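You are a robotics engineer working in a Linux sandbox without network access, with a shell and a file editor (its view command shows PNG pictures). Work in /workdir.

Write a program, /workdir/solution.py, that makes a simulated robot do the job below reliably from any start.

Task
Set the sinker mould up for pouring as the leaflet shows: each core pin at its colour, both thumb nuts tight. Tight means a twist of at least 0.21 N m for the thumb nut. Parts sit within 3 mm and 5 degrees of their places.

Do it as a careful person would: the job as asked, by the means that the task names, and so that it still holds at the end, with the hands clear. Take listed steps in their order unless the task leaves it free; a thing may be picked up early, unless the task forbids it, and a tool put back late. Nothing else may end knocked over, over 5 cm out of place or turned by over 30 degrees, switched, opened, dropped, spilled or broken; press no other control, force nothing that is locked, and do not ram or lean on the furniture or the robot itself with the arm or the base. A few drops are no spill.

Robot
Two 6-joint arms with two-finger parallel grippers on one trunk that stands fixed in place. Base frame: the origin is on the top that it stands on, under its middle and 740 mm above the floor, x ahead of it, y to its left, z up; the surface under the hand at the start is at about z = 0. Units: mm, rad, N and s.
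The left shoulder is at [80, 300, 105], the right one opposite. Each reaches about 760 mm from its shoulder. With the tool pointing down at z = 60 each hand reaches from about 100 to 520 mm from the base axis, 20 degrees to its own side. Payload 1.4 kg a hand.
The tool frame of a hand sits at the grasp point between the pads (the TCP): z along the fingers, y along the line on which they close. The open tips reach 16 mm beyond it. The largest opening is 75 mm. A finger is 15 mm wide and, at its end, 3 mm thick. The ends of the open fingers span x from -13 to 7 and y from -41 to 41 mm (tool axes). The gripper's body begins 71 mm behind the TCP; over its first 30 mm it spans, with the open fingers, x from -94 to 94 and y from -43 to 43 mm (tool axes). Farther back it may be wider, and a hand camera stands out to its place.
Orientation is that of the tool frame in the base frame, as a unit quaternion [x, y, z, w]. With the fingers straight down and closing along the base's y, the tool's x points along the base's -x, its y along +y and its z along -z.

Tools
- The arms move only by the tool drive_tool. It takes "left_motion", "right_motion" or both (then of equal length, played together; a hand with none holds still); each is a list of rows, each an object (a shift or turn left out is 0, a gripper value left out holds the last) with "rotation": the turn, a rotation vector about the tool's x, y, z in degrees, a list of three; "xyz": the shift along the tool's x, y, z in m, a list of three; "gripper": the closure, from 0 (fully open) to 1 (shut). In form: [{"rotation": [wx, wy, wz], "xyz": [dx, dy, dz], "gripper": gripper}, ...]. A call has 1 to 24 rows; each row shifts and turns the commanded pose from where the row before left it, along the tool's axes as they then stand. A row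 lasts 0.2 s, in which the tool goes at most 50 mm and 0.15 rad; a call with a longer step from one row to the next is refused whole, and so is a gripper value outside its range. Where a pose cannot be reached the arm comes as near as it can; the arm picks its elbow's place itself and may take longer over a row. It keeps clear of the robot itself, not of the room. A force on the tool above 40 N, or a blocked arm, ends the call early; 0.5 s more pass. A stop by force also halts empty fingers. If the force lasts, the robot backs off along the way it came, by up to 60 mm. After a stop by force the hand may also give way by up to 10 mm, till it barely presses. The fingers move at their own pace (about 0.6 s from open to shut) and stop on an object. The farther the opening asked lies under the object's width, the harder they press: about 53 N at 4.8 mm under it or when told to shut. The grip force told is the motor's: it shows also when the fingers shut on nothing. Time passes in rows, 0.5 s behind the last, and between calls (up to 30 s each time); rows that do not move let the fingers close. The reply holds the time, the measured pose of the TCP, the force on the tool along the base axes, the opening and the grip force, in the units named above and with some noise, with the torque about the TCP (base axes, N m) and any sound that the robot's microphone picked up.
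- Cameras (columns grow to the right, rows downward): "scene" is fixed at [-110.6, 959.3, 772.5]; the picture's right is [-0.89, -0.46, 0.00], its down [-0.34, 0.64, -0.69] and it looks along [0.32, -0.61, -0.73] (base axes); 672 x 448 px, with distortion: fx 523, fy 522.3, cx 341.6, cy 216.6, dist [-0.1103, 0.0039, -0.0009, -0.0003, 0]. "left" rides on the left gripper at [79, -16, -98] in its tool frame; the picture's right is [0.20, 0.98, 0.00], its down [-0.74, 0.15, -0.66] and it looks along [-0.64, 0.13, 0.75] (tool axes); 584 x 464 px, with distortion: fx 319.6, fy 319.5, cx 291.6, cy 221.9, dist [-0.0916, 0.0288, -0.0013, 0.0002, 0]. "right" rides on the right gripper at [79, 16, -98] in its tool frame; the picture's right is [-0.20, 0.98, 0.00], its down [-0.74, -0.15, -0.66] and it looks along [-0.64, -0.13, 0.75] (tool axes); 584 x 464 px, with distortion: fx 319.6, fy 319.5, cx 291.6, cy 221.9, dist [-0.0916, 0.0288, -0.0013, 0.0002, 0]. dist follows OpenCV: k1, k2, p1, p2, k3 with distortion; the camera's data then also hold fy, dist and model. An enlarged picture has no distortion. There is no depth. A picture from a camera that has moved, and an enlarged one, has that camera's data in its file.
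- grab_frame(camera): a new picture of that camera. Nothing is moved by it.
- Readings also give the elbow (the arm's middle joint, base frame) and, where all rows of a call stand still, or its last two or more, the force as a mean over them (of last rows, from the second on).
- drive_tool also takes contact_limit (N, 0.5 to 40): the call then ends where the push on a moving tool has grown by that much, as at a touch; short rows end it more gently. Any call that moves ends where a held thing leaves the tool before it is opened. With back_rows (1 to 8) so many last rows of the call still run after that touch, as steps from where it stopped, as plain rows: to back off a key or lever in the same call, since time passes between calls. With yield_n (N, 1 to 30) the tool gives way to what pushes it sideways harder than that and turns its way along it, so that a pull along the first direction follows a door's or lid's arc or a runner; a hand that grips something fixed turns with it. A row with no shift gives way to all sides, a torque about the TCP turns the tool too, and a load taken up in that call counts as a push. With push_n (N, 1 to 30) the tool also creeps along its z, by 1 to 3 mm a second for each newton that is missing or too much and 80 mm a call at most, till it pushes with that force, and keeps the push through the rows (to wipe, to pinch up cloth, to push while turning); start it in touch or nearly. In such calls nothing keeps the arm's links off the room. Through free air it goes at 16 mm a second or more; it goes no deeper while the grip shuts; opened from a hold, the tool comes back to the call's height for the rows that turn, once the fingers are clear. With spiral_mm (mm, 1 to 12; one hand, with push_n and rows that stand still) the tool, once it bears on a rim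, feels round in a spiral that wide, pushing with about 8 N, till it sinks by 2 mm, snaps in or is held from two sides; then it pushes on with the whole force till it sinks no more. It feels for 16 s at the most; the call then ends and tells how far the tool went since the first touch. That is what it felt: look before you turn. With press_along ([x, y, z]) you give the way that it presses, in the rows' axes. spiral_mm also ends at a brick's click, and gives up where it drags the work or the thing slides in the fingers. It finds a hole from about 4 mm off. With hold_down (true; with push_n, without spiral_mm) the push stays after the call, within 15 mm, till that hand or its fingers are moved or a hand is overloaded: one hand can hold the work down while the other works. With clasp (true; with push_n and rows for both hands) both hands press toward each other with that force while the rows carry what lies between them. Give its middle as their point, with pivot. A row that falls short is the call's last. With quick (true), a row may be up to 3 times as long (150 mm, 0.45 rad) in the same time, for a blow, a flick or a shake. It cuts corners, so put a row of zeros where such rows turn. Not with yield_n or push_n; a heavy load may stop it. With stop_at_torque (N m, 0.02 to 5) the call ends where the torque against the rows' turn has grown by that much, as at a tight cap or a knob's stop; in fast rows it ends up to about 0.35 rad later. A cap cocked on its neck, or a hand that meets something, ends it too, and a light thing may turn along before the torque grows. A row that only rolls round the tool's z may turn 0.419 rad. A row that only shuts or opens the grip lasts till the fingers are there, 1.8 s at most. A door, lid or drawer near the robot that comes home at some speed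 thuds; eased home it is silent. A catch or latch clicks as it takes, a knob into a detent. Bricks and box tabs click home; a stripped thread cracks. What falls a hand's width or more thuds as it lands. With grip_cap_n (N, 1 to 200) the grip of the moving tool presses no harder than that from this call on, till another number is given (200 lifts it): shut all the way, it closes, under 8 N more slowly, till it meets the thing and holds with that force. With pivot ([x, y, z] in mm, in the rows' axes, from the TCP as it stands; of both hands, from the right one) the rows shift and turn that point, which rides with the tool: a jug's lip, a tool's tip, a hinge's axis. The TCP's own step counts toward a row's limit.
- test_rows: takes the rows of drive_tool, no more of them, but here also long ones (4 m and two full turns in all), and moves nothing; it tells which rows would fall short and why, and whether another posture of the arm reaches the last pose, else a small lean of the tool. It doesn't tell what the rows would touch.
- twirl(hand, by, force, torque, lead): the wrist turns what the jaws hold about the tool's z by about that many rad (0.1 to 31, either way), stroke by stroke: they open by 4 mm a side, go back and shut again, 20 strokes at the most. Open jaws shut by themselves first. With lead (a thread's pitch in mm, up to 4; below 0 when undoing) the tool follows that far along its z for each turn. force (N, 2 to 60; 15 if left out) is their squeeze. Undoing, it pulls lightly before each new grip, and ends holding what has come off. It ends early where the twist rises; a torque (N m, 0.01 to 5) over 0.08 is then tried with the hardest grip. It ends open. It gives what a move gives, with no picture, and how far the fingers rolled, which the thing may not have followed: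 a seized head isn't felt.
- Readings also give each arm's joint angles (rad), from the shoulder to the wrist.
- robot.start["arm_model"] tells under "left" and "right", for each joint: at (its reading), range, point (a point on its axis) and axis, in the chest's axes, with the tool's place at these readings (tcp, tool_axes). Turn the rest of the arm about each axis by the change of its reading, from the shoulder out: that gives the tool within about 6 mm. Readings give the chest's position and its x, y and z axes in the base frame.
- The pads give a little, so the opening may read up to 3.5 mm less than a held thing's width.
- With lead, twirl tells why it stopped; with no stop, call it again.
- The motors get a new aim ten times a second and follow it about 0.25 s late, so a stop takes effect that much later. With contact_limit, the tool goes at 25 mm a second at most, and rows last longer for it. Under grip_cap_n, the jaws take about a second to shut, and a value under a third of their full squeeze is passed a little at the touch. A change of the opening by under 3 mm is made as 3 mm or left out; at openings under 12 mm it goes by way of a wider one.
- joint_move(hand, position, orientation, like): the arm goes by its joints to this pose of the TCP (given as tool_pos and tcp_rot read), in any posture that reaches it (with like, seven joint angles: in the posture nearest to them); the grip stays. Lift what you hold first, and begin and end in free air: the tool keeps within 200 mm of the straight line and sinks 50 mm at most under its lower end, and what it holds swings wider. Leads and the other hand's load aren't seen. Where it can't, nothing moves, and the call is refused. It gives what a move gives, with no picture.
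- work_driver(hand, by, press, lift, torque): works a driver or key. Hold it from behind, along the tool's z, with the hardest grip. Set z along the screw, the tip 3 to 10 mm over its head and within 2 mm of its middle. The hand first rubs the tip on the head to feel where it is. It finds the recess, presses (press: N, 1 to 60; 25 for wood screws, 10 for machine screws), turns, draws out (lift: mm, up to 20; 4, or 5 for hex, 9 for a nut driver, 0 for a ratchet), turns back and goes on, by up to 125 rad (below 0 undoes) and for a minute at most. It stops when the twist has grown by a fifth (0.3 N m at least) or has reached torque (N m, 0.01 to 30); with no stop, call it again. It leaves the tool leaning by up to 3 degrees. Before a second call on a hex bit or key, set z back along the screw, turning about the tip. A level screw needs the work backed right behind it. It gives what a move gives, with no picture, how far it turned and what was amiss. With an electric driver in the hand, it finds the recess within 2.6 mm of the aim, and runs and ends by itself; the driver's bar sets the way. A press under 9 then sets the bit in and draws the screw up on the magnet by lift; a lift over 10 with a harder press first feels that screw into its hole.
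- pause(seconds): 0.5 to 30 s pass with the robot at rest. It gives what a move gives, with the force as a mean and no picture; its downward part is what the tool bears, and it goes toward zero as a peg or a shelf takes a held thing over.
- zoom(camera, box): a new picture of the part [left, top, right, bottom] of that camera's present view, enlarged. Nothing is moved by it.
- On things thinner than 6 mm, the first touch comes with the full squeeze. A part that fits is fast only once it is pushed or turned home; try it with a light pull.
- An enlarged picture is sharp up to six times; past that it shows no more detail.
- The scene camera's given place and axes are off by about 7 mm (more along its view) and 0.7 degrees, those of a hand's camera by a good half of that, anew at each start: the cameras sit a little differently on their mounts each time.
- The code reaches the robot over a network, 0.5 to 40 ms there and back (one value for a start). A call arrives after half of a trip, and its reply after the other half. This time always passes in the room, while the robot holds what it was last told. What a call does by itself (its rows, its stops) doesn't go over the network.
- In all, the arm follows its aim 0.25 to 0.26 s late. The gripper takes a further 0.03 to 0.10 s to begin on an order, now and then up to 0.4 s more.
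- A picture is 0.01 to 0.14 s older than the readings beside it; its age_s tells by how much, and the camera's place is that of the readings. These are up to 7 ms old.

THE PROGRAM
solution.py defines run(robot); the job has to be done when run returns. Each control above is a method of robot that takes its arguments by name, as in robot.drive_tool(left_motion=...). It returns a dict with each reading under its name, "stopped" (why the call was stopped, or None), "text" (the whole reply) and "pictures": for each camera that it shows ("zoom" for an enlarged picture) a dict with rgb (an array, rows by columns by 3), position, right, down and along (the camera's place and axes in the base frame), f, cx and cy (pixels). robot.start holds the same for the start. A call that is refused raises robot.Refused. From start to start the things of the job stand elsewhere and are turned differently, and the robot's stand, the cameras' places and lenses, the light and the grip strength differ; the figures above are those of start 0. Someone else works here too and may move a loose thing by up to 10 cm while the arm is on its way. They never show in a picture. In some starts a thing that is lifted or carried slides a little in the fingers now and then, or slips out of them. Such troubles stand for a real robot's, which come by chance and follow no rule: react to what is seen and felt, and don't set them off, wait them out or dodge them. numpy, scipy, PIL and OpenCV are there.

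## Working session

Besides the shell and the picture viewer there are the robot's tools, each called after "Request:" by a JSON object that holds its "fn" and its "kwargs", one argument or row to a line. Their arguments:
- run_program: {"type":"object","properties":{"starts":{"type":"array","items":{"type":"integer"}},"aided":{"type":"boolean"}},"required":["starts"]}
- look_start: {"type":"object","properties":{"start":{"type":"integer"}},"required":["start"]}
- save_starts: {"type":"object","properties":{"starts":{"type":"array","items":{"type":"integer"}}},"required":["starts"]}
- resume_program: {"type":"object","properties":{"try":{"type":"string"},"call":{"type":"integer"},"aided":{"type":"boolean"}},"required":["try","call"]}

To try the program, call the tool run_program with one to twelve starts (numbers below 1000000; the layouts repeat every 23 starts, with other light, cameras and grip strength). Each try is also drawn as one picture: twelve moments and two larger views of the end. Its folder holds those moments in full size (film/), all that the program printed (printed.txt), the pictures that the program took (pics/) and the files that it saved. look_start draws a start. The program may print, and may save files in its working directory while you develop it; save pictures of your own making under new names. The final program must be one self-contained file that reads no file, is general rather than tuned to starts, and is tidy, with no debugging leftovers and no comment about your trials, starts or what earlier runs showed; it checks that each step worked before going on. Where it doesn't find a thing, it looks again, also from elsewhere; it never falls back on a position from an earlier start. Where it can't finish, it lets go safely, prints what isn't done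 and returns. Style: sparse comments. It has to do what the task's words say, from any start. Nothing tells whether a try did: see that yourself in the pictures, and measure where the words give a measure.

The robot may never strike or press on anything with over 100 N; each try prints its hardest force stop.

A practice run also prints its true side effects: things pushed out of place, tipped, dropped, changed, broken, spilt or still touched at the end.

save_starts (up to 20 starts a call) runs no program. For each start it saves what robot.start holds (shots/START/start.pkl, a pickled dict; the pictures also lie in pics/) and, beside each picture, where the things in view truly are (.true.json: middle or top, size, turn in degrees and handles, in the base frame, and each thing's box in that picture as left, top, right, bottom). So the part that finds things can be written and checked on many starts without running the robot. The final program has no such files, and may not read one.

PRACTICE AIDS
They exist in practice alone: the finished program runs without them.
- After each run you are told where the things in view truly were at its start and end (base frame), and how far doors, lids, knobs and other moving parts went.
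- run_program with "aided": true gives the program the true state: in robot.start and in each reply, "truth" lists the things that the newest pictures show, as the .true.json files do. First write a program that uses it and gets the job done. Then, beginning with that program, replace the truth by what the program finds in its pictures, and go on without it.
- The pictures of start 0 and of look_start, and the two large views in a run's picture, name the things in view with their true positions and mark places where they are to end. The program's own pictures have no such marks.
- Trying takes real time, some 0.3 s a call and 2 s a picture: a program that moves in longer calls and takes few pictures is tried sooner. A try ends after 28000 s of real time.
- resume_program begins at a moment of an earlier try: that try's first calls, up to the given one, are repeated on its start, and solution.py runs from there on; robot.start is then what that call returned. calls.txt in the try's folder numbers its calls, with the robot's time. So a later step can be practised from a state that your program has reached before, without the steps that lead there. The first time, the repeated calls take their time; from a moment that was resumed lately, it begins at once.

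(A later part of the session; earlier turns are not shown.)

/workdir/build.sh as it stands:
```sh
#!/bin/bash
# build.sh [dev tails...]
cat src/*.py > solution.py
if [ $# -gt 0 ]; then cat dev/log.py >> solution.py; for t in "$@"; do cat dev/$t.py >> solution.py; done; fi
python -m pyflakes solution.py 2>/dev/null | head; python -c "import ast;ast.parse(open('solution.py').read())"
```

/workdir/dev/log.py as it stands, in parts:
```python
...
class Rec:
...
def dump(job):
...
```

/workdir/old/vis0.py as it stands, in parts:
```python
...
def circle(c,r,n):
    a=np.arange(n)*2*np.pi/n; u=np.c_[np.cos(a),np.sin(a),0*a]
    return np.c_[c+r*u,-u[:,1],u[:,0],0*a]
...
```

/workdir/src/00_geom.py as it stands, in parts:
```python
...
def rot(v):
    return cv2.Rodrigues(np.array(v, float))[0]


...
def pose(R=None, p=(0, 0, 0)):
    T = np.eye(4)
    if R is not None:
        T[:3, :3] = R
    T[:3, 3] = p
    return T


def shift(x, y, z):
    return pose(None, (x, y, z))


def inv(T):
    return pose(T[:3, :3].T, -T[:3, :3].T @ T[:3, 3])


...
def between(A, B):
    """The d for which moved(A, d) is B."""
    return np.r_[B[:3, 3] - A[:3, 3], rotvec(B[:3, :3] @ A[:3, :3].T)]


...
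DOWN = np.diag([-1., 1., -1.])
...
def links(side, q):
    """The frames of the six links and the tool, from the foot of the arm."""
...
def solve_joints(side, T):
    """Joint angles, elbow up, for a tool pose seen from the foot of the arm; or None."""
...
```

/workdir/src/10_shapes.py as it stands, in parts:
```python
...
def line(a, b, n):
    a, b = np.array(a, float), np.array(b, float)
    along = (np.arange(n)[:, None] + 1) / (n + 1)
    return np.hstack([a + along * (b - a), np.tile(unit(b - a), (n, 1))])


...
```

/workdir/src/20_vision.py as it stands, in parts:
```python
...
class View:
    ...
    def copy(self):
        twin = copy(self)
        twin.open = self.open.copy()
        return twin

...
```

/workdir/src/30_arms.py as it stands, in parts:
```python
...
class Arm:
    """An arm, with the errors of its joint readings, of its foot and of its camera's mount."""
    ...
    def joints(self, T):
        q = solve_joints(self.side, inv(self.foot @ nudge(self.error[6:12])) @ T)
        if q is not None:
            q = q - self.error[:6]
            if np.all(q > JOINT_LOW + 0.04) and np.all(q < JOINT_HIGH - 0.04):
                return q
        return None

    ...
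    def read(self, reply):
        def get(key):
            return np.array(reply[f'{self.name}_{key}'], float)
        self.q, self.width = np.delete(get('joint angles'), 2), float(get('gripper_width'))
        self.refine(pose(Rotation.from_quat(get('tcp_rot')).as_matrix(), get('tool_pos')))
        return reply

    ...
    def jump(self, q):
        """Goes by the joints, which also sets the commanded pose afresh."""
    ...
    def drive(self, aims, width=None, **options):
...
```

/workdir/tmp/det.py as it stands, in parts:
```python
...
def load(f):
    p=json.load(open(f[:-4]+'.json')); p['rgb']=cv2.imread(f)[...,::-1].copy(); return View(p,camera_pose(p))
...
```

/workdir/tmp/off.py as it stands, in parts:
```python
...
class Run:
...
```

Request:
{"fn": "run_program", "kwargs": {
  "starts": [5,17],
  "aided": true
}}

```text
start 5: the program ran to its end; ended at 267 s after 250 calls; force stops 0; side effects: mould dowel is still touched; picture: runs/011_start5/film.png
truly, at the start (base frame, mm): steel dowel middle [163.0, 499.0, 14.0], turned -103.0 degrees; steel dowel middle [385.0, 678.0, 14.0], turned -175.0 degrees; red core pin middle [174.0, 430.0, 8.0], turned -121.0 degrees; yellow core pin middle [258.0, 600.0, 14.0], turned -2.0 degrees; blue core pin middle [113.0, 559.0, 6.0], turned -106.0 degrees; mould top middle [396.0, 366.0, 8.0], turned 79.0 degrees; steel spacer middle [400.0, 168.0, 5.0], turned 43.0 degrees; steel spacer middle [313.0, 130.0, 5.0], turned 51.0 degrees; thumb nut middle [255.0, 194.0, 8.0], turned -115.0 degrees; thumb nut middle [406.0, 219.0, 8.0], turned -114.0 degrees; red sight bead middle [417.0, -180.0, 10.0], turned -90.0 degrees; large brass ring middle [352.0, -175.0, 5.0], turned -90.0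 degrees; sinker mould leaflet middle [564.0, 395.0, 133.0], turned -90.0 degrees; black band middle [277.0, -185.0, 5.0], turned -90.0 degrees; orange crown middle [377.0, -95.0, 15.0], turned -90.0 degrees; lime antenna middle [382.0, 60.0, 38.0], turned -90.0 degrees
truly, at the end (base frame, mm): steel dowel middle [163.0, 499.0, 14.0], turned -103.0 degrees; steel dowel middle [302.0, 414.0, 48.0], turned -166.0 degrees; red core pin middle [174.0, 430.0, 8.0], turned -121.0 degrees; yellow core pin middle [258.0, 600.0, 14.0], turned -2.0 degrees; blue core pin middle [113.0, 559.0, 6.0], turned -106.0 degrees; mould top middle [396.0, 366.0, 8.0], turned 79.0 degrees; steel spacer middle [400.0, 168.0, 5.0], turned 43.0 degrees; steel spacer middle [313.0, 130.0, 5.0], turned 51.0 degrees; thumb nut middle [255.0, 194.0, 8.0], turned -115.0 degrees; thumb nut middle [406.0, 219.0, 8.0], turned -114.0 degrees; pin board middle [324.0, 558.0, 10.0], turned -91.0 degrees; sinker mould leaflet middle [564.0, 395.0, 133.0], turned -90.0 degrees; black band middle [277.0, -185.0, 5.0], turned -90.0 degrees; small steel ring middle [207.0, -170.0, 5.0], turned -90.0 degrees; large brass ring middle [352.0, -175.0, 5.0], turned -90.0 degrees; red sight bead middle [417.0, -180.0, 10.0], turned -90.0 degrees

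start 17: the program ran to its end; ended at 162 s after 186 calls; force stops 0; side effects: none; picture: runs/011_start17/film.png
truly, at the start (base frame, mm): steel dowel middle [343.0, 396.0, 22.0], turned 16.0 degrees; steel dowel middle [345.0, 164.0, 14.0], turned -91.0 degrees; red core pin middle [195.0, 354.0, 9.0], turned 170.0 degrees; blue core pin middle [260.0, 447.0, 15.0], turned -90.0 degrees; mould top middle [419.0, 192.0, 8.0], turned 100.0 degrees; steel spacer middle [269.0, 41.0, 5.0], turned -130.0 degrees; steel spacer middle [386.0, 346.0, 5.0], turned 132.0 degrees; thumb nut middle [164.0, 149.0, 8.0], turned -177.0 degrees; thumb nut middle [196.0, 87.0, 8.0], turned 21.0 degrees; red sight bead middle [417.0, -280.0, 10.0], turned -90.0 degrees; large brass ring middle [352.0, -275.0, 5.0], turned -90.0 degrees; orange crown middle [377.0, -195.0, 15.0], turned -90.0 degrees; sinker mould leaflet middle [581.0, 260.0, 133.0], turned -90.0 degrees; pin board middle [307.0, 447.0, 10.0], turned -90.0 degrees; white collar middle [367.0, -125.0, 5.0], turned -90.0 degrees; pike float leaflet middle [581.0, -165.0, 133.0], turned -90.0 degrees
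truly, at the end (base frame, mm): steel dowel middle [343.0, 396.0, 22.0], turned 16.0 degrees; steel dowel middle [345.0, 164.0, 14.0], turned -91.0 degrees; red core pin middle [195.0, 354.0, 9.0], turned 170.0 degrees; yellow core pin middle [141.0, 415.0, 6.0], turned -162.0 degrees; blue core pin middle [260.0, 447.0, 15.0], turned -90.0 degrees; mould top middle [419.0, 192.0, 8.0], turned 100.0 degrees; steel spacer middle [269.0, 41.0, 5.0], turned -130.0 degrees; steel spacer middle [386.0, 346.0, 5.0], turned 132.0 degrees; thumb nut middle [164.0, 149.0, 8.0], turned -177.0 degrees; thumb nut middle [196.0, 87.0, 8.0], turned 21.0 degrees; pin board middle [307.0, 447.0, 10.0], turned -90.0 degrees; sinker mould leaflet middle [581.0, 260.0, 133.0], turned -90.0 degrees; large brass ring middle [352.0, -275.0, 5.0], turned -90.0 degrees; orange crown middle [377.0, -195.0, 15.0], turned -90.0 degrees; red sight bead middle [417.0, -280.0, 10.0], turned -90.0 degrees; white collar middle [367.0, -125.0, 5.0], turned -90.0 degrees
```

```bash
cd /workdir; sed -n '/stand\[/,$p' runs/011_start5/log.txt | cut -c1-170 | head -62; echo; sed -n '/stand\[/,$p' runs/011_start17/log.txt | grep -v "^ \| go " | cut -c1-150 | awk 'NR<22'; tail -4 runs/011_start17/log.txt | cut -c1-150
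```

```text
[132 97s] stand[0. 0. 0.] z[0. 0. 1.] s0.00
[132 97s] mould[296.9 358.2   0. ] z[0. 0. 1.] s0.00
[132 97s] top[395.6 364.8   8. ] z[0. 0. 1.] s0.81
[132 97s] pin board[305.   43.8   0. ] z[0. 0. 1.] s0.79
[132 97s] dowel[398.5 680.2  14. ] z[-0.01 -0.    1.  ] s0.90
[132 97s] nut[423.8 219.6   7.5] z[-0.01  0.    1.  ] s0.59
[132 97s] spacer[418.1 169.    5. ] z[0.   0.01 1.  ] s0.81
[132 97s] nut[272.1 193.4   7.5] z[-0.01 -0.01  1.  ] s0.64
[132 97s] spacer[331.6 130.    5. ] z[ 0. -0.  1.] s0.81
[132 97s] dowel[176.7 495.4  14. ] z[ 0. -0.  1.] s0.73
[132 97s] yellow[274.9 565.3   6.8] z[ 0.04  1.   -0.03] s0.54
[132 97s] blue[ 96.2 563.1   6.7] z[ 0.97 -0.26 -0.01] s0.57
[132 97s] dowel[ 54.4 544.6  19.7] z[-0.68  0.73  0.01] s0.48
[132 97s] red[155.5 450.2  23.5] z[ 0.87 -0.48  0.1 ] s0.59
[134 113s] go left [247. 352. 256.] [-1.01 -0.48  1.92  1.46  0.76  0.44] err [0.8 0.6 0.6]
[135 113s] ['red', 'yellow', 'blue']
[135 113s] ===== dowel
[135 113s] plan dowel left 6.52 slack 0 z [-0.17  0.29 -0.94] q [-0.64  0.96  0.92  1.3   1.93 -1.66] stop None
[137 120s] go left [397. 672.  73.] [-0.64  0.98  0.72  1.51  1.92 -1.65] err [-3.  -4.7 -5.3]
[138 120s] examine left dowel[398.5 680.2  14. ] z[-0.01 -0.    1.  ] s0.90 -> dowel[397.5 680.3  23.1] z[ 0.01 -0.01  1.  ] s0.88
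[138 120s] plan dowel left 9.49 slack 0 z [-0.21  0.47 -0.86] q [-0.59  0.86  1.17  1.1   2.12 -1.75] stop None
[139 123s]   glide z 61.10 err [-0.51  0.88 -2.75  0.2  -0.15 -0.1 ]  F [2.8, 2.8, 0.6]
[139 123s]   settle [-0.48  0.91]
[140 125s]   glide z 46.10 err [ 0.49 -0.24 -0.6   0.1   0.19 -0.06]  F [0.3, 0.3, 0.4]
[140 125s]   settle [ 0.47 -0.22]
[141 126s]   glide z 41.10 err [-1.1   0.54 -0.88 -0.43  0.27  0.13] 0 F [0.3, -0.8, 0.6]
[144 129s] load 0.77 w 8.90 [-1.92 -2.01 15.75] [0.497, -0.0, -0.868]
[146 135s] go left [310. 408.  75.] [-0.01  0.34  1.86  1.33  2.03 -0.96] err [-3.9  0.1 -5.7]
[148 137s] load 0.77 w 8.90 [-2.07 -1.96 15.97] [0.498, -0.001, -0.867]
[149 137s] see_mould left 0.61 [-3.45  4.17  2.65  0.62  1.17 -0.26]
[150 138s]   glide z 62.71 err [-1.07  1.19  0.75 -0.13  0.24  0.16]  F [-0.7, 0.7, 0.2]
[151 140s]   settle [0.07 0.19]
[152 141s]   glide z 59.71 err [ 0.79 -0.16 -0.28 -0.03 -0.23  0.02]  F [1.4, 0.6, -0.9]
[157 148s]   settle [ 0.62 -0.07]
[158 150s]   glide z 51.71 err [ 0.35  0.45  7.58  0.59 -0.02 -0.43] 0 F [3.3, -1.1, 4.3]
[159 151s]   glide z 65.71 err [ 2.32  0.44  7.74  0.25 -0.29 -0.08]  F [-0.5, -1.5, -0.9]
[160 151s] load 0.79 w 8.90 [-2.17 -1.95 16.14] [0.497, -0.001, -0.868]
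[161 151s] see_mould left 0.84 [-3.56  5.88  4.29  0.77  0.69 -0.08]
[162 153s]   glide z 64.83 err [-4.91  0.17 -2.29 -0.1   0.51  0.25]  F [0.8, -0.3, 0.6]
[165 157s]   settle [-0.39  0.3 ]
[166 158s]   glide z 61.83 err [ 7.1  -0.3  -0.3   0.06 -1.11 -0.08]  F [-2.1, 0.2, 0.0]
[171 166s]   settle [-0.57  0.53]
[172 168s]   glide z 53.83 err [-5.63  1.8   6.32  0.68  0.71 -0.59] 0 F [2.7, -1.2, 2.8]
[173 169s]   glide z 67.83 err [-1.62  1.91  0.84  0.23  0.16 -0.21]  F [-1.9, -0.1, -0.4]
[174 169s] load 0.85 w 8.90 [-2.32 -1.9  16.36] [0.498, -0.001, -0.867]
[175 169s] see_mould left 0.86 [-3.28  5.9   4.13  0.84  0.74 -0.1 ]
[176 171s]   glide z 64.97 err [ 1.8  -0.92 -0.11 -0.22 -0.24 -0.29]  F [-1.8, 0.8, 0.5]
[177 172s]   settle [ 0.07 -0.16]
[178 173s]   glide z 61.97 err [-6.03  0.38 -1.46 -0.05  1.11  0.23]  F [1.2, -0.7, 0.7]
[183 180s]   settle [-0.85  1.32]
[184 182s]   glide z 53.97 err [-0.38 -0.01  5.31  0.59 -0.19 -0.25] 0 F [-1.8, -0.5, 7.9]
[185 184s]   glide z 67.97 err [14.52 -3.5  -4.46 -1.44 -4.11  0.06]  F [-0.5, 0.2, -0.4]
[186 184s] load 0.85 w 8.90 [-2.41 -1.89 16.52] [0.498, 0.0, -0.867]
[187 184s] see_mould left 0.79 [-3.2   5.4   3.76  0.78  0.63 -0.06]
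[188 186s]   glide z 64.77 err [ 0.06 -0.64 -5.06 -0.26  0.06 -0.06]  F [1.2, 1.2, 0.2]
[189 187s]   settle [-0.05 -0.45]
[190 189s]   glide z 61.77 err [ 3.22 -0.82  4.54  0.23 -0.84  0.07]  F [-1.9, 1.4, -1.7]
[192 191s]   settle [-0.13 -0.05]
[193 194s]   glide z 53.77 err [-4.87  2.31  6.44  1.13  1.47 -0.45] 0 F [-0.2, -2.1, 6.3]
[194 196s]   glide z 67.77 err [ 0.02  0.47 -0.6  -0.13  0.23  0.02]  F [-0.1, -0.5, -0.8]
[195 196s] load 0.84 w 8.90 [-2.49 -1.87 16.64] [0.498, 0.002, -0.867]
[196 196s] see_mould left 0.85 [-3.45  6.    4.16  0.81  0.73 -0.04]

[172 132s] stand[0. 0. 0.] z[0. 0. 1.] s0.00
[172 132s] mould[276.5 260.7   0. ] z[0. 0. 1.] s0.00
[172 132s] top[410.9 199.2   8. ] z[0. 0. 1.] s0.81
[172 132s] pin board[295.9 453.4   0. ] z[0. 0. 1.] s0.90
[172 132s] peg board[297.8 -34.    0. ] z[0. 0. 1.] s0.77
[172 132s] spacer[379.2 344.4   5. ] z[0.01 0.02 1.  ] s0.75
[172 132s] spacer[264.8  39.6   5. ] z[0. 0. 1.] s0.86
[172 132s] dowel[341.6 401.4  14. ] z[-0.01  0.    1.  ] s0.85
[172 132s] nut[159.3 149.    7.5] z[0.   0.01 1.  ] s0.64
[172 132s] blue[223.6 450.2  14.6] z[ 1.    0.01 -0.01] s0.66
[172 132s] yellow[124.2 445.2   6.9] z[ 0.32 -0.95 -0.04] s0.55
[172 132s] red[194.4 384.8   6.6] z[-0.18 -0.98  0.05] s0.51
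[172 132s] dowel[484.3 167.4   5. ] z[-0.  1.  0.] s0.49
[172 132s] dowel[340.3 165.   14. ] z[ 0. -0.  1.] s0.79
[172 132s] nut[191.2  87.2   7.5] z[ 0.01 -0.01  1.  ] s0.63
[175 146s] ['red', 'yellow', 'blue']
[175 146s] ===== dowel
[175 146s] plan dowel left 0.55 slack 0 z [ 0.01 -0.   -1.  ] q [-0.36  0.31  1.83  0.97  1.58  0.17] stop None
[177 149s] examine left dowel[341.6 401.4  14. ] z[-0.01  0.    1.  ] s0.85 -> dowel[338.3 400.   22. ] z[-0.   -0.01  1.  ] s0.87
[177 149s] plan dowel left 0.42 slack 0 z [ 0.    0.01 -1.  ] q [-0.36  0.29  1.83  1.    1.58  0.2 ] stop None
[178 152s]   glide z 61.50 err [-3.3   0.57 -2.53 -0.36  0.54  0.16]  F [1.0, 0.6, 0.2]
    raise Trouble(f'the fingers do not get down to the {thing.name}')
<run_path>.Trouble: the fingers do not get down to the dowel

[186 162s] real 242.39 cpu 89.51
```

```bash
cd /workdir; cat >> tmp/off.py <<'E'
def joint_log(r,name='left'):
    a=r.rig.arms[name]; T=None; out=[]
    for n,c,k,rep in r.L['calls']:
        if c=='joint_move' and k['hand']==name: T=pose(Rotation.from_quat(k['orientation']).as_matrix(),k['position']); Ts=[T]
        elif c=='drive_tool' and name+'_motion' in k and T is not None:
            Ts=[]
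            for w in k[name+'_motion']: T=T@pose(rot(np.radians(w['rotation'])),np.array(w['xyz'])*1000); Ts.append(T)
        else: continue
        a.read(rep); out.append((n,np.array([solve_joints(a.side,inv(a.foot)@t) for t in Ts]),a.q.copy(),rep))
    return out
E
cat > tmp/t.py <<'E'
from off import *
r=Run('runs/011_start5'); L=joint_log(r)
for (n0,a0,q0,_),(n,a,q,rep) in zip(L,L[1:]):
    if 146<=n<=157 or 162<=n<=171: print(n,' | '.join(f"{np.degrees(a[-1][j]-a0[-1][j]):5.2f} {np.degrees(q[j]-q0[j]):5.2f} {np.degrees(a[-1][j]-q[j]):5.2f}" for j in range(5)))
print([(n,np.degrees(r.pics[n+1]['q']['left']-q).round(2).tolist()) for n,a,q,_ in L if n+1 in r.pics][8:14])
E
python tmp/t.py; sed -n '1,/stand\[/p' runs/011_start5/log.txt | grep "see_mould\|go left" | cut -c1-130 | head -26
```

```text
146 33.67 33.35  0.20 | -28.49 -29.20  0.16 | 49.73 49.70 -0.06 |  2.59  2.48 -0.00 | -5.02 -5.03  0.03
147  0.01  0.19  0.03 |  1.11  0.99  0.28 |  0.99  0.90  0.03 | -2.86 -2.90  0.03 |  0.01 -0.05  0.10
150 -0.85 -0.84  0.02 |  0.65  0.58  0.35 |  0.31  0.24  0.11 |  1.02  0.62  0.44 |  1.25  0.78  0.57
151  0.01  0.19 -0.16 | -0.00  0.36 -0.02 | -0.00  0.09  0.02 | -1.06 -0.49 -0.13 | -0.79 -0.03 -0.19
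152  0.40  0.12  0.12 | -0.04 -0.03 -0.02 |  0.36  0.33  0.05 | -0.45 -0.63  0.05 |  0.51  0.06  0.26
153 -0.00 -0.00  0.12 |  0.00 -0.01 -0.02 |  0.00  0.01  0.04 |  0.94  0.01  0.98 |  0.06 -0.00  0.33
154 -0.00  0.03  0.09 |  0.00  0.03 -0.05 |  0.00  0.00  0.04 |  0.22  0.03  1.17 |  0.06  0.04  0.34
155 -0.00 -0.05  0.14 |  0.00 -0.03 -0.02 |  0.00  0.01  0.03 |  0.20 -0.03  1.40 |  0.06 -0.02  0.42
156 -0.00 -0.02  0.15 |  0.00 -0.00 -0.02 |  0.00  0.01  0.02 |  0.18  0.00  1.58 |  0.00  0.01  0.42
157 -0.00  0.05  0.10 |  0.00  0.03 -0.05 |  0.00 -0.03  0.05 |  0.15  0.05  1.68 | -0.03  0.03  0.36
162 -0.33 -0.47 -0.10 | -0.00 -0.29 -0.28 |  3.37  3.08  0.31 | -2.94 -2.51 -0.22 | -0.10 -0.22 -0.17
163  0.01  0.09 -0.18 | -0.00 -0.01 -0.26 | -0.00  0.21  0.10 | -1.36 -1.07 -0.50 | -0.06 -0.19 -0.05
164  0.00 -0.16 -0.01 | -0.00 -0.14 -0.13 | -0.00  0.16 -0.06 | -0.50 -0.35 -0.65 |  0.62  0.29  0.29
165  0.01  0.06 -0.07 | -0.00 -0.06 -0.06 | -0.00 -0.05 -0.01 | -0.44 -0.20 -0.90 | -0.71 -0.12 -0.30
166  0.45  0.26  0.12 |  1.66  1.31  0.29 | -2.44 -2.08 -0.37 |  1.94  0.65  0.39 |  0.54  0.16  0.07
167 -0.02 -0.06  0.16 |  0.00  0.22  0.07 |  0.00 -0.22 -0.15 |  1.99  1.89  0.49 |  0.12  0.01  0.19
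168 -0.00  0.04  0.12 |  0.00  0.04  0.03 |  0.00 -0.01 -0.14 |  0.31  0.13  0.66 |  0.07  0.01  0.24
169 -0.00  0.04  0.07 |  0.00  0.04 -0.01 |  0.00  0.01 -0.15 |  0.18  0.41  0.43 |  0.14  0.05  0.33
170 -0.00  0.07  0.01 | -0.00  0.05 -0.06 | -0.00 -0.04 -0.11 | -0.92 -0.45 -0.04 |  0.16  0.02  0.47
171 -0.01 -0.06  0.06 |  0.00 -0.00 -0.06 |  0.00  0.00 -0.11 |  1.00  0.43  0.53 |  0.25  0.37  0.34
[(147, [-0.12, -0.01, -0.04, 0.07, 0.07, -0.02]), (159, [-0.09, -0.0, -0.02, 0.04, 0.05, -0.02]), (173, [-0.11, -0.04, -0.03, 0.07, 0.03, -0.02]), (185, [-0.11, -0.0, -0.01, 0.05, 0.06, -0.01]), (194, [-0.11, -0.06, -0.02, 0.08, 0.05, -0.02]), (210, [-0.14, -0.03, -0.03, 0.06, 0.03, -0.01])]
[2 5s] go left [263. 301. 272.] [-0.   -0.46  1.61  1.38  1.57 -0.  ] err [ 1.7  1.  -1.1]
[8 21s] go left [307. 210. 223.] [ 0.06 -0.22  1.69  1.5   1.37  1.9 ] err [-3.1 -2.4 -2.8]
[9 21s] see_mould left 0.81 [-13.84   2.22  -5.07   0.73   5.19   1.36]
[10 21s] see_mould left 0.78 [-14.56   3.04  -6.01   0.84   5.47   1.36]
[11 21s] see_mould left 0.82 [ 0.64 -0.61  0.8  -0.05 -0.19 -0.02]
[12 21s] see_mould left 0.78 [-0.14  0.21 -0.28  0.05  0.09 -0.01]
[13 21s] see_mould left 0.82 [ 0.7  -0.68  0.94 -0.07 -0.22 -0.01]
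[14 21s] see_mould left 0.78 [-0.08  0.12 -0.1   0.03  0.04  0.  ]
[15 21s] see_mould left 0.82 [ 0.7  -0.68  0.93 -0.07 -0.22 -0.01]
[16 21s] see_mould left 0.77 [-0.07  0.05  0.02  0.02  0.01  0.01]
[17 21s] see_mould left 0.82 [ 0.69 -0.66  0.92 -0.06 -0.21 -0.01]
[18 21s] see_mould left 0.78 [-0.07  0.06  0.    0.02  0.02  0.01]
[19 21s] see_mould left 0.82 [ 0.7  -0.68  0.99 -0.06 -0.23 -0.01]
[20 21s] see_mould left 0.78 [-0.06  0.07 -0.03  0.02  0.02  0.  ]
[21 21s] see_mould left 0.82 [ 0.71 -0.67  0.97 -0.07 -0.23 -0.01]
[22 21s] see_mould left 0.78 [-0.05  0.06 -0.02  0.01  0.02  0.  ]
[23 29s] go left [353. 206. 264.] [ 0.2  -0.12  1.48  1.47  1.62  1.8 ] err [3.9 1.6 7.1]
[66 58s] go left [313. 212. 236.] [ 0.06 -0.25  1.72  1.48  1.38  1.9 ] err [-5.5  0.3 -2.9]
[83 72s] go left [193. 430. 196.] [-0.68 -0.65  2.05  1.39  1.93  1.52] err [-0.6  1.   0.1]
[114 97s] go left [292. 216. 228.] [-0.33 -0.14  1.99  1.49  0.64  1.09] err [ 1.8 -0.7  1.3]
```

```bash
cd /workdir; cat > dev/fric.py <<'E'
def run(robot):
    robot = Rec(robot); arm = Arm(robot, 'left'); out = []; rng = np.random.default_rng(1)
    q0 = arm.joints(pose(DOWN, (340, 300, 128))); arm.jump(q0)
    def rec(tag): out.append((tag, arm.aim.copy(), arm.q.copy(), STATE['clock']))
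    def wait(t, tag): arm.read(robot.pause(seconds=t)); rec(tag)
    D = np.radians([1, 1, -1, 1, 1, 1])
    for s in (2, -2):
        arm.drive(list(np.linspace(arm.aim, arm.aim + s * D, 5)[1:])); rec('big')
        for t in (.5, .5, 1, 2, 4): wait(t, 'bigw')
    for s in (.25,) * 8 + (-.25,) * 8:
        arm.drive([arm.aim + s * D / 2, arm.aim + s * D]); rec('small'); wait(1, 'smallw')
    for mode in ('plain', 'd1', 'd2') * 5:
        goal = q0 + rng.uniform(-1, 1, 6) * D
        rows = list(np.linspace(arm.aim, goal, 3)[1:])
        if mode == 'd1': rows += [goal + D * a * (-1) ** i for i, a in enumerate(np.linspace(1.5, 0, 11))]
        if mode == 'd2': rows += [goal + D * a * (-1) ** i for i, a in enumerate(np.linspace(.9, 0, 9)) for _ in (0, 1)]
        arm.drive(rows); rec(mode); wait(1, mode + 'w')
    pickle.dump(out, open('fric.pkl', 'wb'))
E
./build.sh fric
```

```text
(no output)
```

Request:
{"fn": "run_program", "kwargs": {
  "starts": [5,10,17],
  "aided": true
}}

```text
start 5: the program ran to its end; ended at 130 s after 75 calls; force stops 0; side effects: none; picture: runs/012_start5/film.png
truly, at the start (base frame, mm): steel dowel middle [163.0, 499.0, 14.0], turned -103.0 degrees; steel dowel middle [385.0, 678.0, 14.0], turned -175.0 degrees; red core pin middle [174.0, 430.0, 8.0], turned -121.0 degrees; yellow core pin middle [258.0, 600.0, 14.0], turned -2.0 degrees; blue core pin middle [113.0, 559.0, 6.0], turned -106.0 degrees; mould top middle [396.0, 366.0, 8.0], turned 79.0 degrees; steel spacer middle [400.0, 168.0, 5.0], turned 43.0 degrees; steel spacer middle [313.0, 130.0, 5.0], turned 51.0 degrees; thumb nut middle [255.0, 194.0, 8.0], turned -115.0 degrees; thumb nut middle [406.0, 219.0, 8.0], turned -114.0 degrees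; red sight bead middle [417.0, -180.0, 10.0], turned -90.0 degrees; large brass ring middle [352.0, -175.0, 5.0], turned -90.0 degrees; sinker mould leaflet middle [564.0, 395.0, 133.0], turned -90.0 degrees; black band middle [277.0, -185.0, 5.0], turned -90.0 degrees; orange crown middle [377.0, -95.0, 15.0], turned -90.0 degrees; lime antenna middle [382.0, 60.0, 38.0], turned -90.0 degrees
truly, at the end (base frame, mm): steel dowel middle [163.0, 499.0, 14.0], turned -103.0 degrees; steel dowel middle [385.0, 678.0, 14.0], turned -175.0 degrees; red core pin middle [174.0, 430.0, 8.0], turned -121.0 degrees; yellow core pin middle [258.0, 600.0, 14.0], turned -2.0 degrees; blue core pin middle [113.0, 559.0, 6.0], turned -106.0 degrees; mould top middle [396.0, 366.0, 8.0], turned 79.0 degrees; steel spacer middle [400.0, 168.0, 5.0], turned 43.0 degrees; steel spacer middle [313.0, 130.0, 5.0], turned 51.0 degrees; thumb nut middle [255.0, 194.0, 8.0], turned -115.0 degrees; thumb nut middle [406.0, 219.0, 8.0], turned -114.0 degrees; red sight bead middle [417.0, -180.0, 10.0], turned -90.0 degrees; large brass ring middle [352.0, -175.0, 5.0], turned -90.0 degrees; black band middle [277.0, -185.0, 5.0], turned -90.0 degrees; orange crown middle [377.0, -95.0, 15.0], turned -90.0 degrees; sinker mould leaflet middle [564.0, 395.0, 133.0], turned -90.0 degrees; small steel ring middle [207.0, -170.0, 5.0], turned -90.0 degrees

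start 10: the program ran to its end; ended at 129 s after 75 calls; force stops 0; side effects: none; picture: runs/012_start10/film.png
truly, at the start (base frame, mm): steel dowel middle [487.0, 189.0, 14.0], turned -22.0 degrees; steel dowel middle [225.0, 296.0, 14.0], turned 11.0 degrees; red core pin middle [179.0, 135.0, 8.0], turned -22.0 degrees; yellow core pin middle [336.0, 321.0, 6.0], turned 0.0 degrees; blue core pin middle [210.0, 241.0, 14.0], turned 107.0 degrees; mould top middle [436.0, -42.0, 8.0], turned -77.0 degrees; steel spacer middle [240.0, 61.0, 5.0], turned -144.0 degrees; steel spacer middle [330.0, -125.0, 5.0], turned -82.0 degrees; thumb nut middle [270.0, -139.0, 8.0], turned 100.0 degrees; thumb nut middle [419.0, -172.0, 8.0], turned 18.0 degrees; lime antenna middle [432.0, -290.0, 38.0], turned -90.0 degrees; balsa belly middle [352.0, -290.0, 34.0], turned -90.0 degrees; peg board middle [354.0, -290.0, 17.0], turned -90.0 degrees; float stem middle [272.0, -290.0, 86.0], turned -90.0 degrees; white collar middle [417.0, -375.0, 5.0], turned -90.0 degrees; pin board middle [307.0, 190.0, 10.0], turned -96.0 degrees
truly, at the end (base frame, mm): steel dowel middle [487.0, 189.0, 14.0], turned -22.0 degrees; steel dowel middle [225.0, 296.0, 14.0], turned 11.0 degrees; red core pin middle [179.0, 135.0, 8.0], turned -22.0 degrees; yellow core pin middle [336.0, 321.0, 6.0], turned 0.0 degrees; blue core pin middle [210.0, 241.0, 14.0], turned 107.0 degrees; mould top middle [436.0, -42.0, 8.0], turned -77.0 degrees; steel spacer middle [240.0, 61.0, 5.0], turned -144.0 degrees; steel spacer middle [330.0, -125.0, 5.0], turned -82.0 degrees; thumb nut middle [270.0, -139.0, 8.0], turned 100.0 degrees; thumb nut middle [419.0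, -172.0, 8.0], turned 18.0 degrees; lime antenna middle [432.0, -290.0, 38.0], turned -90.0 degrees; balsa belly middle [352.0, -290.0, 34.0], turned -90.0 degrees; peg board middle [354.0, -290.0, 17.0], turned -90.0 degrees; white collar middle [417.0, -375.0, 5.0], turned -90.0 degrees; float stem middle [272.0, -290.0, 86.0], turned -90.0 degrees; pin board middle [307.0, 190.0, 10.0], turned -96.0 degrees

start 17: the program ran to its end; ended at 129 s after 75 calls; force stops 0; side effects: none; picture: runs/012_start17/film.png
truly, at the start (base frame, mm): steel dowel middle [343.0, 396.0, 22.0], turned 16.0 degrees; steel dowel middle [345.0, 164.0, 14.0], turned -91.0 degrees; red core pin middle [195.0, 354.0, 9.0], turned 170.0 degrees; blue core pin middle [260.0, 447.0, 15.0], turned -90.0 degrees; mould top middle [419.0, 192.0, 8.0], turned 100.0 degrees; steel spacer middle [269.0, 41.0, 5.0], turned -130.0 degrees; steel spacer middle [386.0, 346.0, 5.0], turned 132.0 degrees; thumb nut middle [164.0, 149.0, 8.0], turned -177.0 degrees; thumb nut middle [196.0, 87.0, 8.0], turned 21.0 degrees; red sight bead middle [417.0, -280.0, 10.0], turned -90.0 degrees; large brass ring middle [352.0, -275.0, 5.0], turned -90.0 degrees; orange crown middle [377.0, -195.0, 15.0], turned -90.0 degrees; sinker mould leaflet middle [581.0, 260.0, 133.0], turned -90.0 degrees; pin board middle [307.0, 447.0, 10.0], turned -90.0 degrees; white collar middle [367.0, -125.0, 5.0], turned -90.0 degrees; pike float leaflet middle [581.0, -165.0, 133.0], turned -90.0 degrees
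truly, at the end (base frame, mm): steel dowel middle [343.0, 396.0, 22.0], turned 16.0 degrees; steel dowel middle [345.0, 164.0, 14.0], turned -91.0 degrees; red core pin middle [195.0, 354.0, 9.0], turned 170.0 degrees; blue core pin middle [260.0, 447.0, 15.0], turned -90.0 degrees; mould top middle [419.0, 192.0, 8.0], turned 100.0 degrees; steel spacer middle [269.0, 41.0, 5.0], turned -130.0 degrees; steel spacer middle [386.0, 346.0, 5.0], turned 132.0 degrees; thumb nut middle [164.0, 149.0, 8.0], turned -177.0 degrees; thumb nut middle [196.0, 87.0, 8.0], turned 21.0 degrees; red sight bead middle [417.0, -280.0, 10.0], turned -90.0 degrees; large brass ring middle [352.0, -275.0, 5.0], turned -90.0 degrees; orange crown middle [377.0, -195.0, 15.0], turned -90.0 degrees; pin board middle [307.0, 447.0, 10.0], turned -90.0 degrees; white collar middle [367.0, -125.0, 5.0], turned -90.0 degrees; pike float leaflet middle [581.0, -165.0, 133.0], turned -90.0 degrees; sinker mould leaflet middle [581.0, 260.0, 133.0], turned -90.0 degrees
```

```bash
cd /workdir; cat > tmp/t.py <<'E'
import pickle,numpy as np,cv2
W,H=520,200
M=np.full((5*H,3*W,3),255,np.uint8)
for c,s in enumerate((5,10,17)):
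    o=pickle.load(open(f'runs/012_start{s}/fric.pkl','rb')); A=np.degrees([x[1] for x in o]); Q=np.degrees([x[2] for x in o]); tag=np.array([x[0] for x in o])
    for j in range(5):
        z=A[11,j]+(1 if j!=2 else -1)
        for k in(-1,0,1): cv2.line(M,(c*W,j*H+100+k*55),(c*W+W-10,j*H+100+k*55),(220,220,220))
        for Y,col in((A,(0,0,255)),(Q,(200,0,0))):
            P=np.array([(c*W+5+i*11.5,j*H+100-(Y[i,j]-z)*55) for i in range(44)]).astype(np.int32); cv2.polylines(M,[P],False,col,1,cv2.LINE_AA)
            for p in P: cv2.circle(M,tuple(p),2,col,-1)
    np.set_printoptions(precision=2,suppress=True)
    for m in('plain','plainw','d1','d1w','d2','d2w'): E=(A-Q)[tag==m]; print(s,m,'mean',E.mean(0),'sd',E.std(0))
cv2.imwrite('tmp/m.png',M)
E
python tmp/t.py
```

```text
5 plain mean [-0.01 -0.07  0.04 -0.13  0.04  0.15] sd [0.14 0.26 0.27 0.31 0.21 0.2 ]
5 plainw mean [-0.02 -0.08  0.04 -0.14  0.05  0.14] sd [0.13 0.28 0.25 0.31 0.21 0.2 ]
5 d1 mean [-0.02 -0.01 -0.06  0.02 -0.05  0.02] sd [0.05 0.08 0.13 0.08 0.09 0.08]
5 d1w mean [-0.01 -0.01 -0.06  0.01 -0.06  0.02] sd [0.05 0.08 0.12 0.08 0.09 0.08]
5 d2 mean [ 0.04 -0.1   0.05 -0.1   0.08  0.14] sd [0.05 0.06 0.08 0.16 0.07 0.08]
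5 d2w mean [ 0.04 -0.1   0.05 -0.1   0.08  0.14] sd [0.05 0.06 0.08 0.16 0.07 0.08]
10 plain mean [-0.01 -0.16  0.14 -0.16  0.08  0.04] sd [0.09 0.31 0.18 0.12 0.2  0.21]
10 plainw mean [-0.   -0.11  0.12 -0.15  0.13  0.03] sd [0.11 0.25 0.17 0.13 0.19 0.18]
10 d1 mean [-0.03 -0.06  0.04 -0.01 -0.1  -0.03] sd [0.07 0.11 0.19 0.09 0.05 0.07]
10 d1w mean [-0.03 -0.06  0.05 -0.01 -0.1  -0.03] sd [0.07 0.11 0.19 0.09 0.05 0.07]
10 d2 mean [-0.06 -0.05  0.05  0.   -0.07 -0.  ] sd [0.05 0.12 0.23 0.14 0.06 0.11]
10 d2w mean [-0.05 -0.06  0.07 -0.02 -0.06  0.  ] sd [0.05 0.1  0.2  0.12 0.07 0.11]
17 plain mean [ 0.02 -0.11  0.1  -0.17  0.11  0.06] sd [0.07 0.32 0.27 0.22 0.19 0.1 ]
17 plainw mean [-0.01 -0.1   0.09 -0.14  0.11  0.02] sd [0.07 0.32 0.26 0.21 0.2  0.09]
17 d1 mean [-0.05  0.03 -0.13  0.05  0.01  0.01] sd [0.04 0.09 0.14 0.1  0.08 0.09]
17 d1w mean [-0.01  0.03 -0.14  0.07  0.01  0.02] sd [0.05 0.09 0.14 0.1  0.07 0.1 ]
17 d2 mean [ 0.03  0.   -0.03 -0.11 -0.07 -0.05] sd [0.09 0.03 0.14 0.11 0.13 0.2 ]
17 d2w mean [ 0.04  0.   -0.04 -0.09 -0.05 -0.04] sd [0.09 0.02 0.15 0.12 0.13 0.2 ]
```

View /workdir/tmp/m.png

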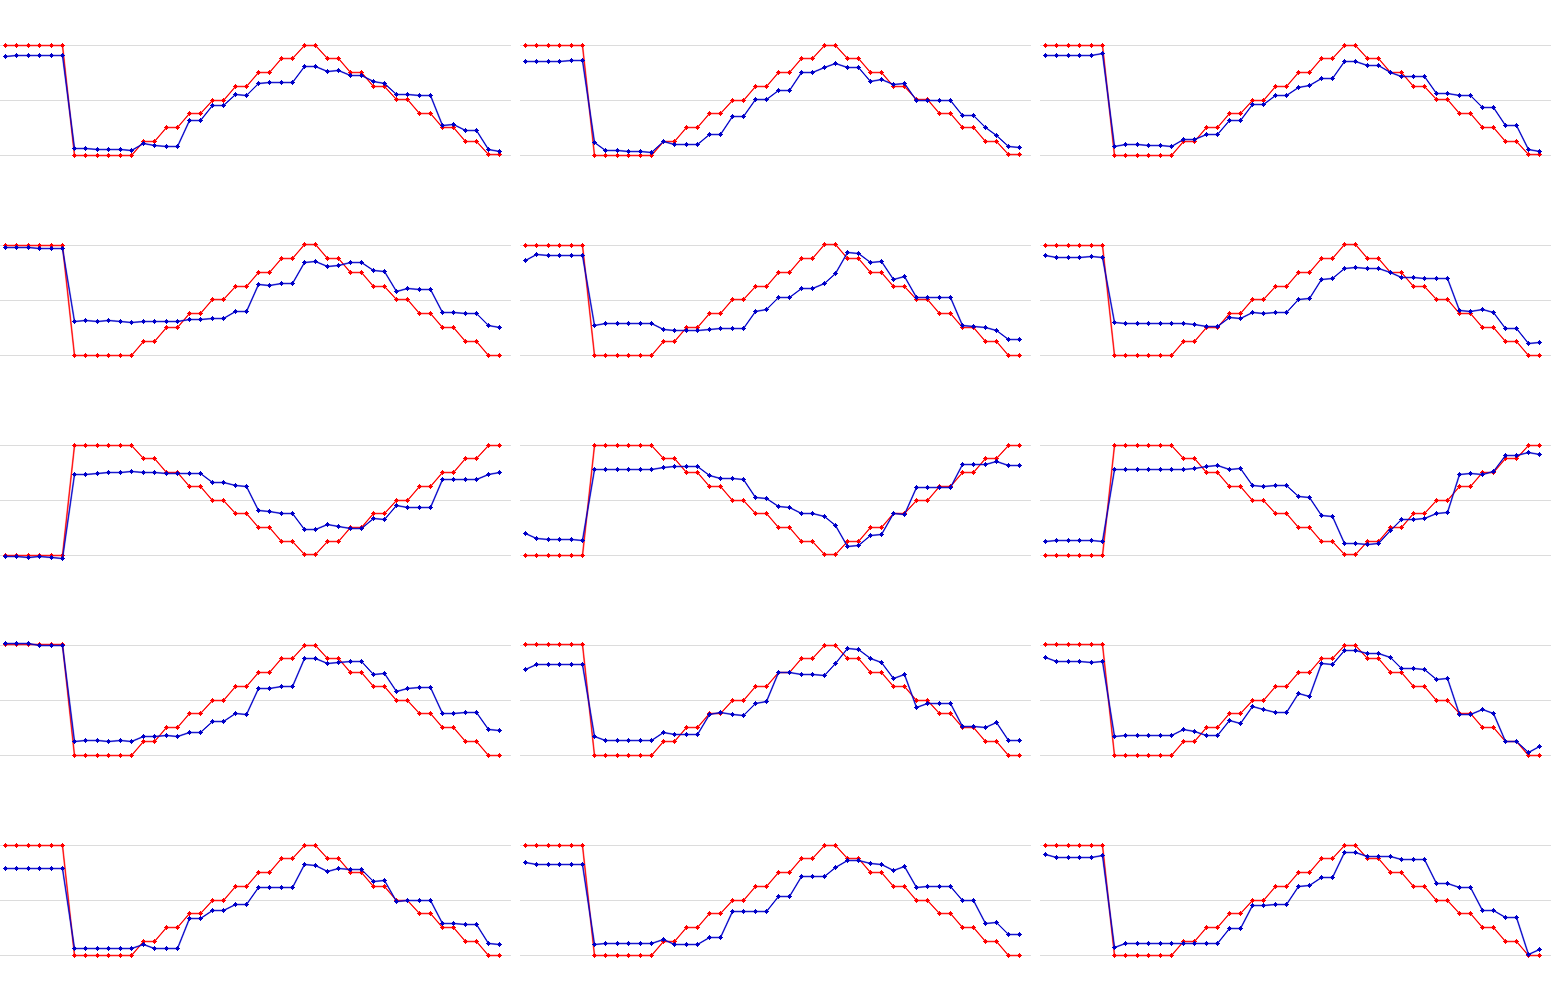

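```bash
cd /workdir; cat > tmp/t.py <<'E'
from off import *
E={}
for s in (5,10,17):
    for tag,a,q,t in pickle.load(open(f'runs/012_start{s}/fric.pkl','rb')):
        E.setdefault(tag,[]).append(between(links(1,a)[-1],links(1,q)[-1])*np.repeat([1,57.3],3))
for k in('plain','small','d1','d1w','d2'): print(k,np.mean(E[k],0),np.std(E[k],0))
print(np.array(E['d1'])[:,:3].T)
E
python tmp/t.py
cat > dev/fric.py <<'E'
def run(robot):
    robot = Rec(robot); arm = Arm(robot, 'left'); out = []; rng = np.random.default_rng(1)
    T0 = pose(DOWN, (330, 300, 112)); arm.jump(arm.joints(T0))
    def rec(tag): out.append((tag, arm.aim.copy(), arm.q.copy(), STATE['clock']))
    for mode in ('rock', 'cone', 'small', 'vert', 'wrist') * 10:
        T = shift(*rng.uniform(-4, 4, 3)) @ T0; goal = arm.joints(T)
        rows = list(np.linspace(arm.aim, goal, 3)[1:])
        def about(v): return arm.joints(T @ shift(0, 0, 30) @ pose(rot(np.radians(v))) @ shift(0, 0, -30))
        if mode == 'rock': rows += [about(np.array([1, 1, .5]) * a * (-1) ** i) for i, a in enumerate(np.linspace(2, 0, 14))]
        if mode == 'cone': rows += [about(a * np.array([np.cos(i * 2.1), np.sin(i * 2.1), 0])) for i, a in enumerate(np.linspace(1.6, 0, 14))]
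        if mode == 'small': rows += [goal + np.radians([.5, .9, -1.1, .8, .6, .6]) * a * (-1) ** i for i, a in enumerate(np.linspace(1, 0, 14))]
        if mode == 'vert': rows += [goal + np.radians([.5, .9, 1.1, -.8, .6, .6]) * a * (-1) ** i for i, a in enumerate(np.linspace(1, 0, 14))]
        if mode == 'wrist': rows += [goal + np.radians([.7, 1.2, -1.4, -1, -.8, .7]) * a * (-1) ** i for i, a in enumerate(np.r_[np.linspace(1, .2, 20), 0])]
        arm.drive(rows); rec(mode)
    for i in range(6): arm.drive([arm.aim + 1e-4 * (-1) ** i]); rec('still')
    pickle.dump(out, open('fric.pkl', 'wb'))
E
./build.sh fric
```

```text
plain [-0.19 -0.15 -0.09 -0.08  0.17 -0.08] [1.05 0.7  1.94 0.2  0.52 0.21]
small [-0.39  0.25 -0.23 -0.03  0.07  0.06] [0.55 0.59 0.55 0.31 0.31 0.18]
d1 [-0.12 -0.03 -0.27  0.05  0.05 -0.03] [0.51 0.39 0.43 0.08 0.06 0.09]
d1w [-0.1   0.06 -0.26  0.05  0.04 -0.02] [0.5  0.36 0.43 0.08 0.05 0.08]
d2 [-0.17  0.1  -0.08  0.02  0.09 -0.02] [0.53 0.39 0.52 0.12 0.13 0.14]
[[-0.1   0.12  0.27 -0.26 -0.95  0.09  0.93 -0.28  0.42 -0.34 -0.87  0.47 -0.19 -0.18 -0.86]
 [-0.08  0.45  0.45  0.03 -0.55  0.26  0.24  0.61 -0.04 -0.48 -0.65  0.11 -0.28  0.09 -0.6 ]
 [-0.75  0.15 -0.29 -0.16 -0.45 -0.12  0.47 -0.48 -0.2  -0.2  -1.27 -0.59 -0.48 -0.08  0.42]]
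```

Request:
{"fn": "run_program", "kwargs": {
  "starts": [10,17],
  "aided": true
}}

```text
start 10: the program ran to its end; ended at 206 s after 57 calls; force stops 0; side effects: none; picture: runs/013_start10/film.png
truly, at the start (base frame, mm): steel dowel middle [487.0, 189.0, 14.0], turned -22.0 degrees; steel dowel middle [225.0, 296.0, 14.0], turned 11.0 degrees; red core pin middle [179.0, 135.0, 8.0], turned -22.0 degrees; yellow core pin middle [336.0, 321.0, 6.0], turned 0.0 degrees; blue core pin middle [210.0, 241.0, 14.0], turned 107.0 degrees; mould top middle [436.0, -42.0, 8.0], turned -77.0 degrees; steel spacer middle [240.0, 61.0, 5.0], turned -144.0 degrees; steel spacer middle [330.0, -125.0, 5.0], turned -82.0 degrees; thumb nut middle [270.0, -139.0, 8.0], turned 100.0 degrees; thumb nut middle [419.0, -172.0, 8.0], turned 18.0 degrees; lime antenna middle [432.0, -290.0, 38.0], turned -90.0 degrees; balsa belly middle [352.0, -290.0, 34.0], turned -90.0 degrees; peg board middle [354.0, -290.0, 17.0], turned -90.0 degrees; float stem middle [272.0, -290.0, 86.0], turned -90.0 degrees; white collar middle [417.0, -375.0, 5.0], turned -90.0 degrees; pin board middle [307.0, 190.0, 10.0], turned -96.0 degrees
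truly, at the end (base frame, mm): steel dowel middle [487.0, 189.0, 14.0], turned -22.0 degrees; steel dowel middle [225.0, 296.0, 14.0], turned 11.0 degrees; red core pin middle [179.0, 135.0, 8.0], turned -22.0 degrees; yellow core pin middle [336.0, 321.0, 6.0], turned 0.0 degrees; blue core pin middle [210.0, 241.0, 14.0], turned 107.0 degrees; mould top middle [436.0, -42.0, 8.0], turned -77.0 degrees; steel spacer middle [240.0, 61.0, 5.0], turned -144.0 degrees; steel spacer middle [330.0, -125.0, 5.0], turned -82.0 degrees; thumb nut middle [270.0, -139.0, 8.0], turned 100.0 degrees; thumb nut middle [419.0, -172.0, 8.0], turned 18.0 degrees; lime antenna middle [432.0, -290.0, 38.0], turned -90.0 degrees; balsa belly middle [352.0, -290.0, 34.0], turned -90.0 degrees; peg board middle [354.0, -290.0, 17.0], turned -90.0 degrees; white collar middle [417.0, -375.0, 5.0], turned -90.0 degrees; float stem middle [272.0, -290.0, 86.0], turned -90.0 degrees; pin board middle [307.0, 190.0, 10.0], turned -96.0 degrees

start 17: the program ran to its end; ended at 205 s after 57 calls; force stops 0; side effects: none; picture: runs/013_start17/film.png
truly, at the start (base frame, mm): steel dowel middle [343.0, 396.0, 22.0], turned 16.0 degrees; steel dowel middle [345.0, 164.0, 14.0], turned -91.0 degrees; red core pin middle [195.0, 354.0, 9.0], turned 170.0 degrees; blue core pin middle [260.0, 447.0, 15.0], turned -90.0 degrees; mould top middle [419.0, 192.0, 8.0], turned 100.0 degrees; steel spacer middle [269.0, 41.0, 5.0], turned -130.0 degrees; steel spacer middle [386.0, 346.0, 5.0], turned 132.0 degrees; thumb nut middle [164.0, 149.0, 8.0], turned -177.0 degrees; thumb nut middle [196.0, 87.0, 8.0], turned 21.0 degrees; red sight bead middle [417.0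, -280.0, 10.0], turned -90.0 degrees; large brass ring middle [352.0, -275.0, 5.0], turned -90.0 degrees; orange crown middle [377.0, -195.0, 15.0], turned -90.0 degrees; sinker mould leaflet middle [581.0, 260.0, 133.0], turned -90.0 degrees; pin board middle [307.0, 447.0, 10.0], turned -90.0 degrees; white collar middle [367.0, -125.0, 5.0], turned -90.0 degrees; pike float leaflet middle [581.0, -165.0, 133.0], turned -90.0 degrees
truly, at the end (base frame, mm): steel dowel middle [343.0, 396.0, 22.0], turned 16.0 degrees; steel dowel middle [345.0, 164.0, 14.0], turned -91.0 degrees; red core pin middle [195.0, 354.0, 9.0], turned 170.0 degrees; blue core pin middle [260.0, 447.0, 15.0], turned -90.0 degrees; mould top middle [419.0, 192.0, 8.0], turned 100.0 degrees; steel spacer middle [269.0, 41.0, 5.0], turned -130.0 degrees; steel spacer middle [386.0, 346.0, 5.0], turned 132.0 degrees; thumb nut middle [164.0, 149.0, 8.0], turned -177.0 degrees; thumb nut middle [196.0, 87.0, 8.0], turned 21.0 degrees; red sight bead middle [417.0, -280.0, 10.0], turned -90.0 degrees; large brass ring middle [352.0, -275.0, 5.0], turned -90.0 degrees; orange crown middle [377.0, -195.0, 15.0], turned -90.0 degrees; pin board middle [307.0, 447.0, 10.0], turned -90.0 degrees; white collar middle [367.0, -125.0, 5.0], turned -90.0 degrees; pike float leaflet middle [581.0, -165.0, 133.0], turned -90.0 degrees; sinker mould leaflet middle [581.0, 260.0, 133.0], turned -90.0 degrees
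```

```bash
cd /workdir; cat > tmp/t.py <<'E'
from off import *
for s in (10,17):
  E={}
  for tag,a,q,t in pickle.load(open(f'runs/013_start{s}/fric.pkl','rb')):
        E.setdefault(tag,[]).append(np.r_[between(links(1,a)[-1],links(1,q)[-1])[:3],np.degrees(q-a)[:5]])
  for k in E: print(k.ljust(6),np.mean(E[k],0)[:3],np.std(E[k],0))
E
python tmp/t.py
```

```text
rock   [ 0.57 -0.76  0.88] [0.57 0.52 0.72 0.11 0.14 0.32 0.22 0.07]
cone   [ 0.56 -0.92  1.19] [0.38 0.6  0.77 0.11 0.16 0.31 0.27 0.07]
small  [ 0.75 -0.83  1.3 ] [0.83 0.68 0.97 0.15 0.22 0.43 0.29 0.08]
vert   [ 0.81 -1.11  1.09] [0.77 0.47 1.01 0.1  0.19 0.41 0.26 0.1 ]
wrist  [ 0.88 -1.02  0.77] [0.71 0.49 0.95 0.11 0.16 0.38 0.26 0.07]
still  [ 1.91 -2.07  2.17] [0.02 0.13 0.02 0.03 0.   0.   0.   0.01]
rock   [ 0.53 -0.65  1.03] [0.68 0.53 0.75 0.1  0.19 0.36 0.25 0.01]
cone   [ 0.44 -0.77  1.12] [0.75 0.64 1.06 0.13 0.17 0.38 0.27 0.09]
small  [ 0.7  -0.96  1.24] [0.65 0.7  0.66 0.13 0.16 0.3  0.23 0.06]
vert   [ 0.78 -1.12  1.49] [0.69 0.58 0.94 0.14 0.21 0.4  0.31 0.07]
wrist  [ 0.79 -0.9   0.97] [1.06 0.72 1.05 0.15 0.22 0.43 0.25 0.05]
still  [ 1.74 -1.99  2.29] [0.13 0.23 0.11 0.05 0.01 0.01 0.04 0.01]
```

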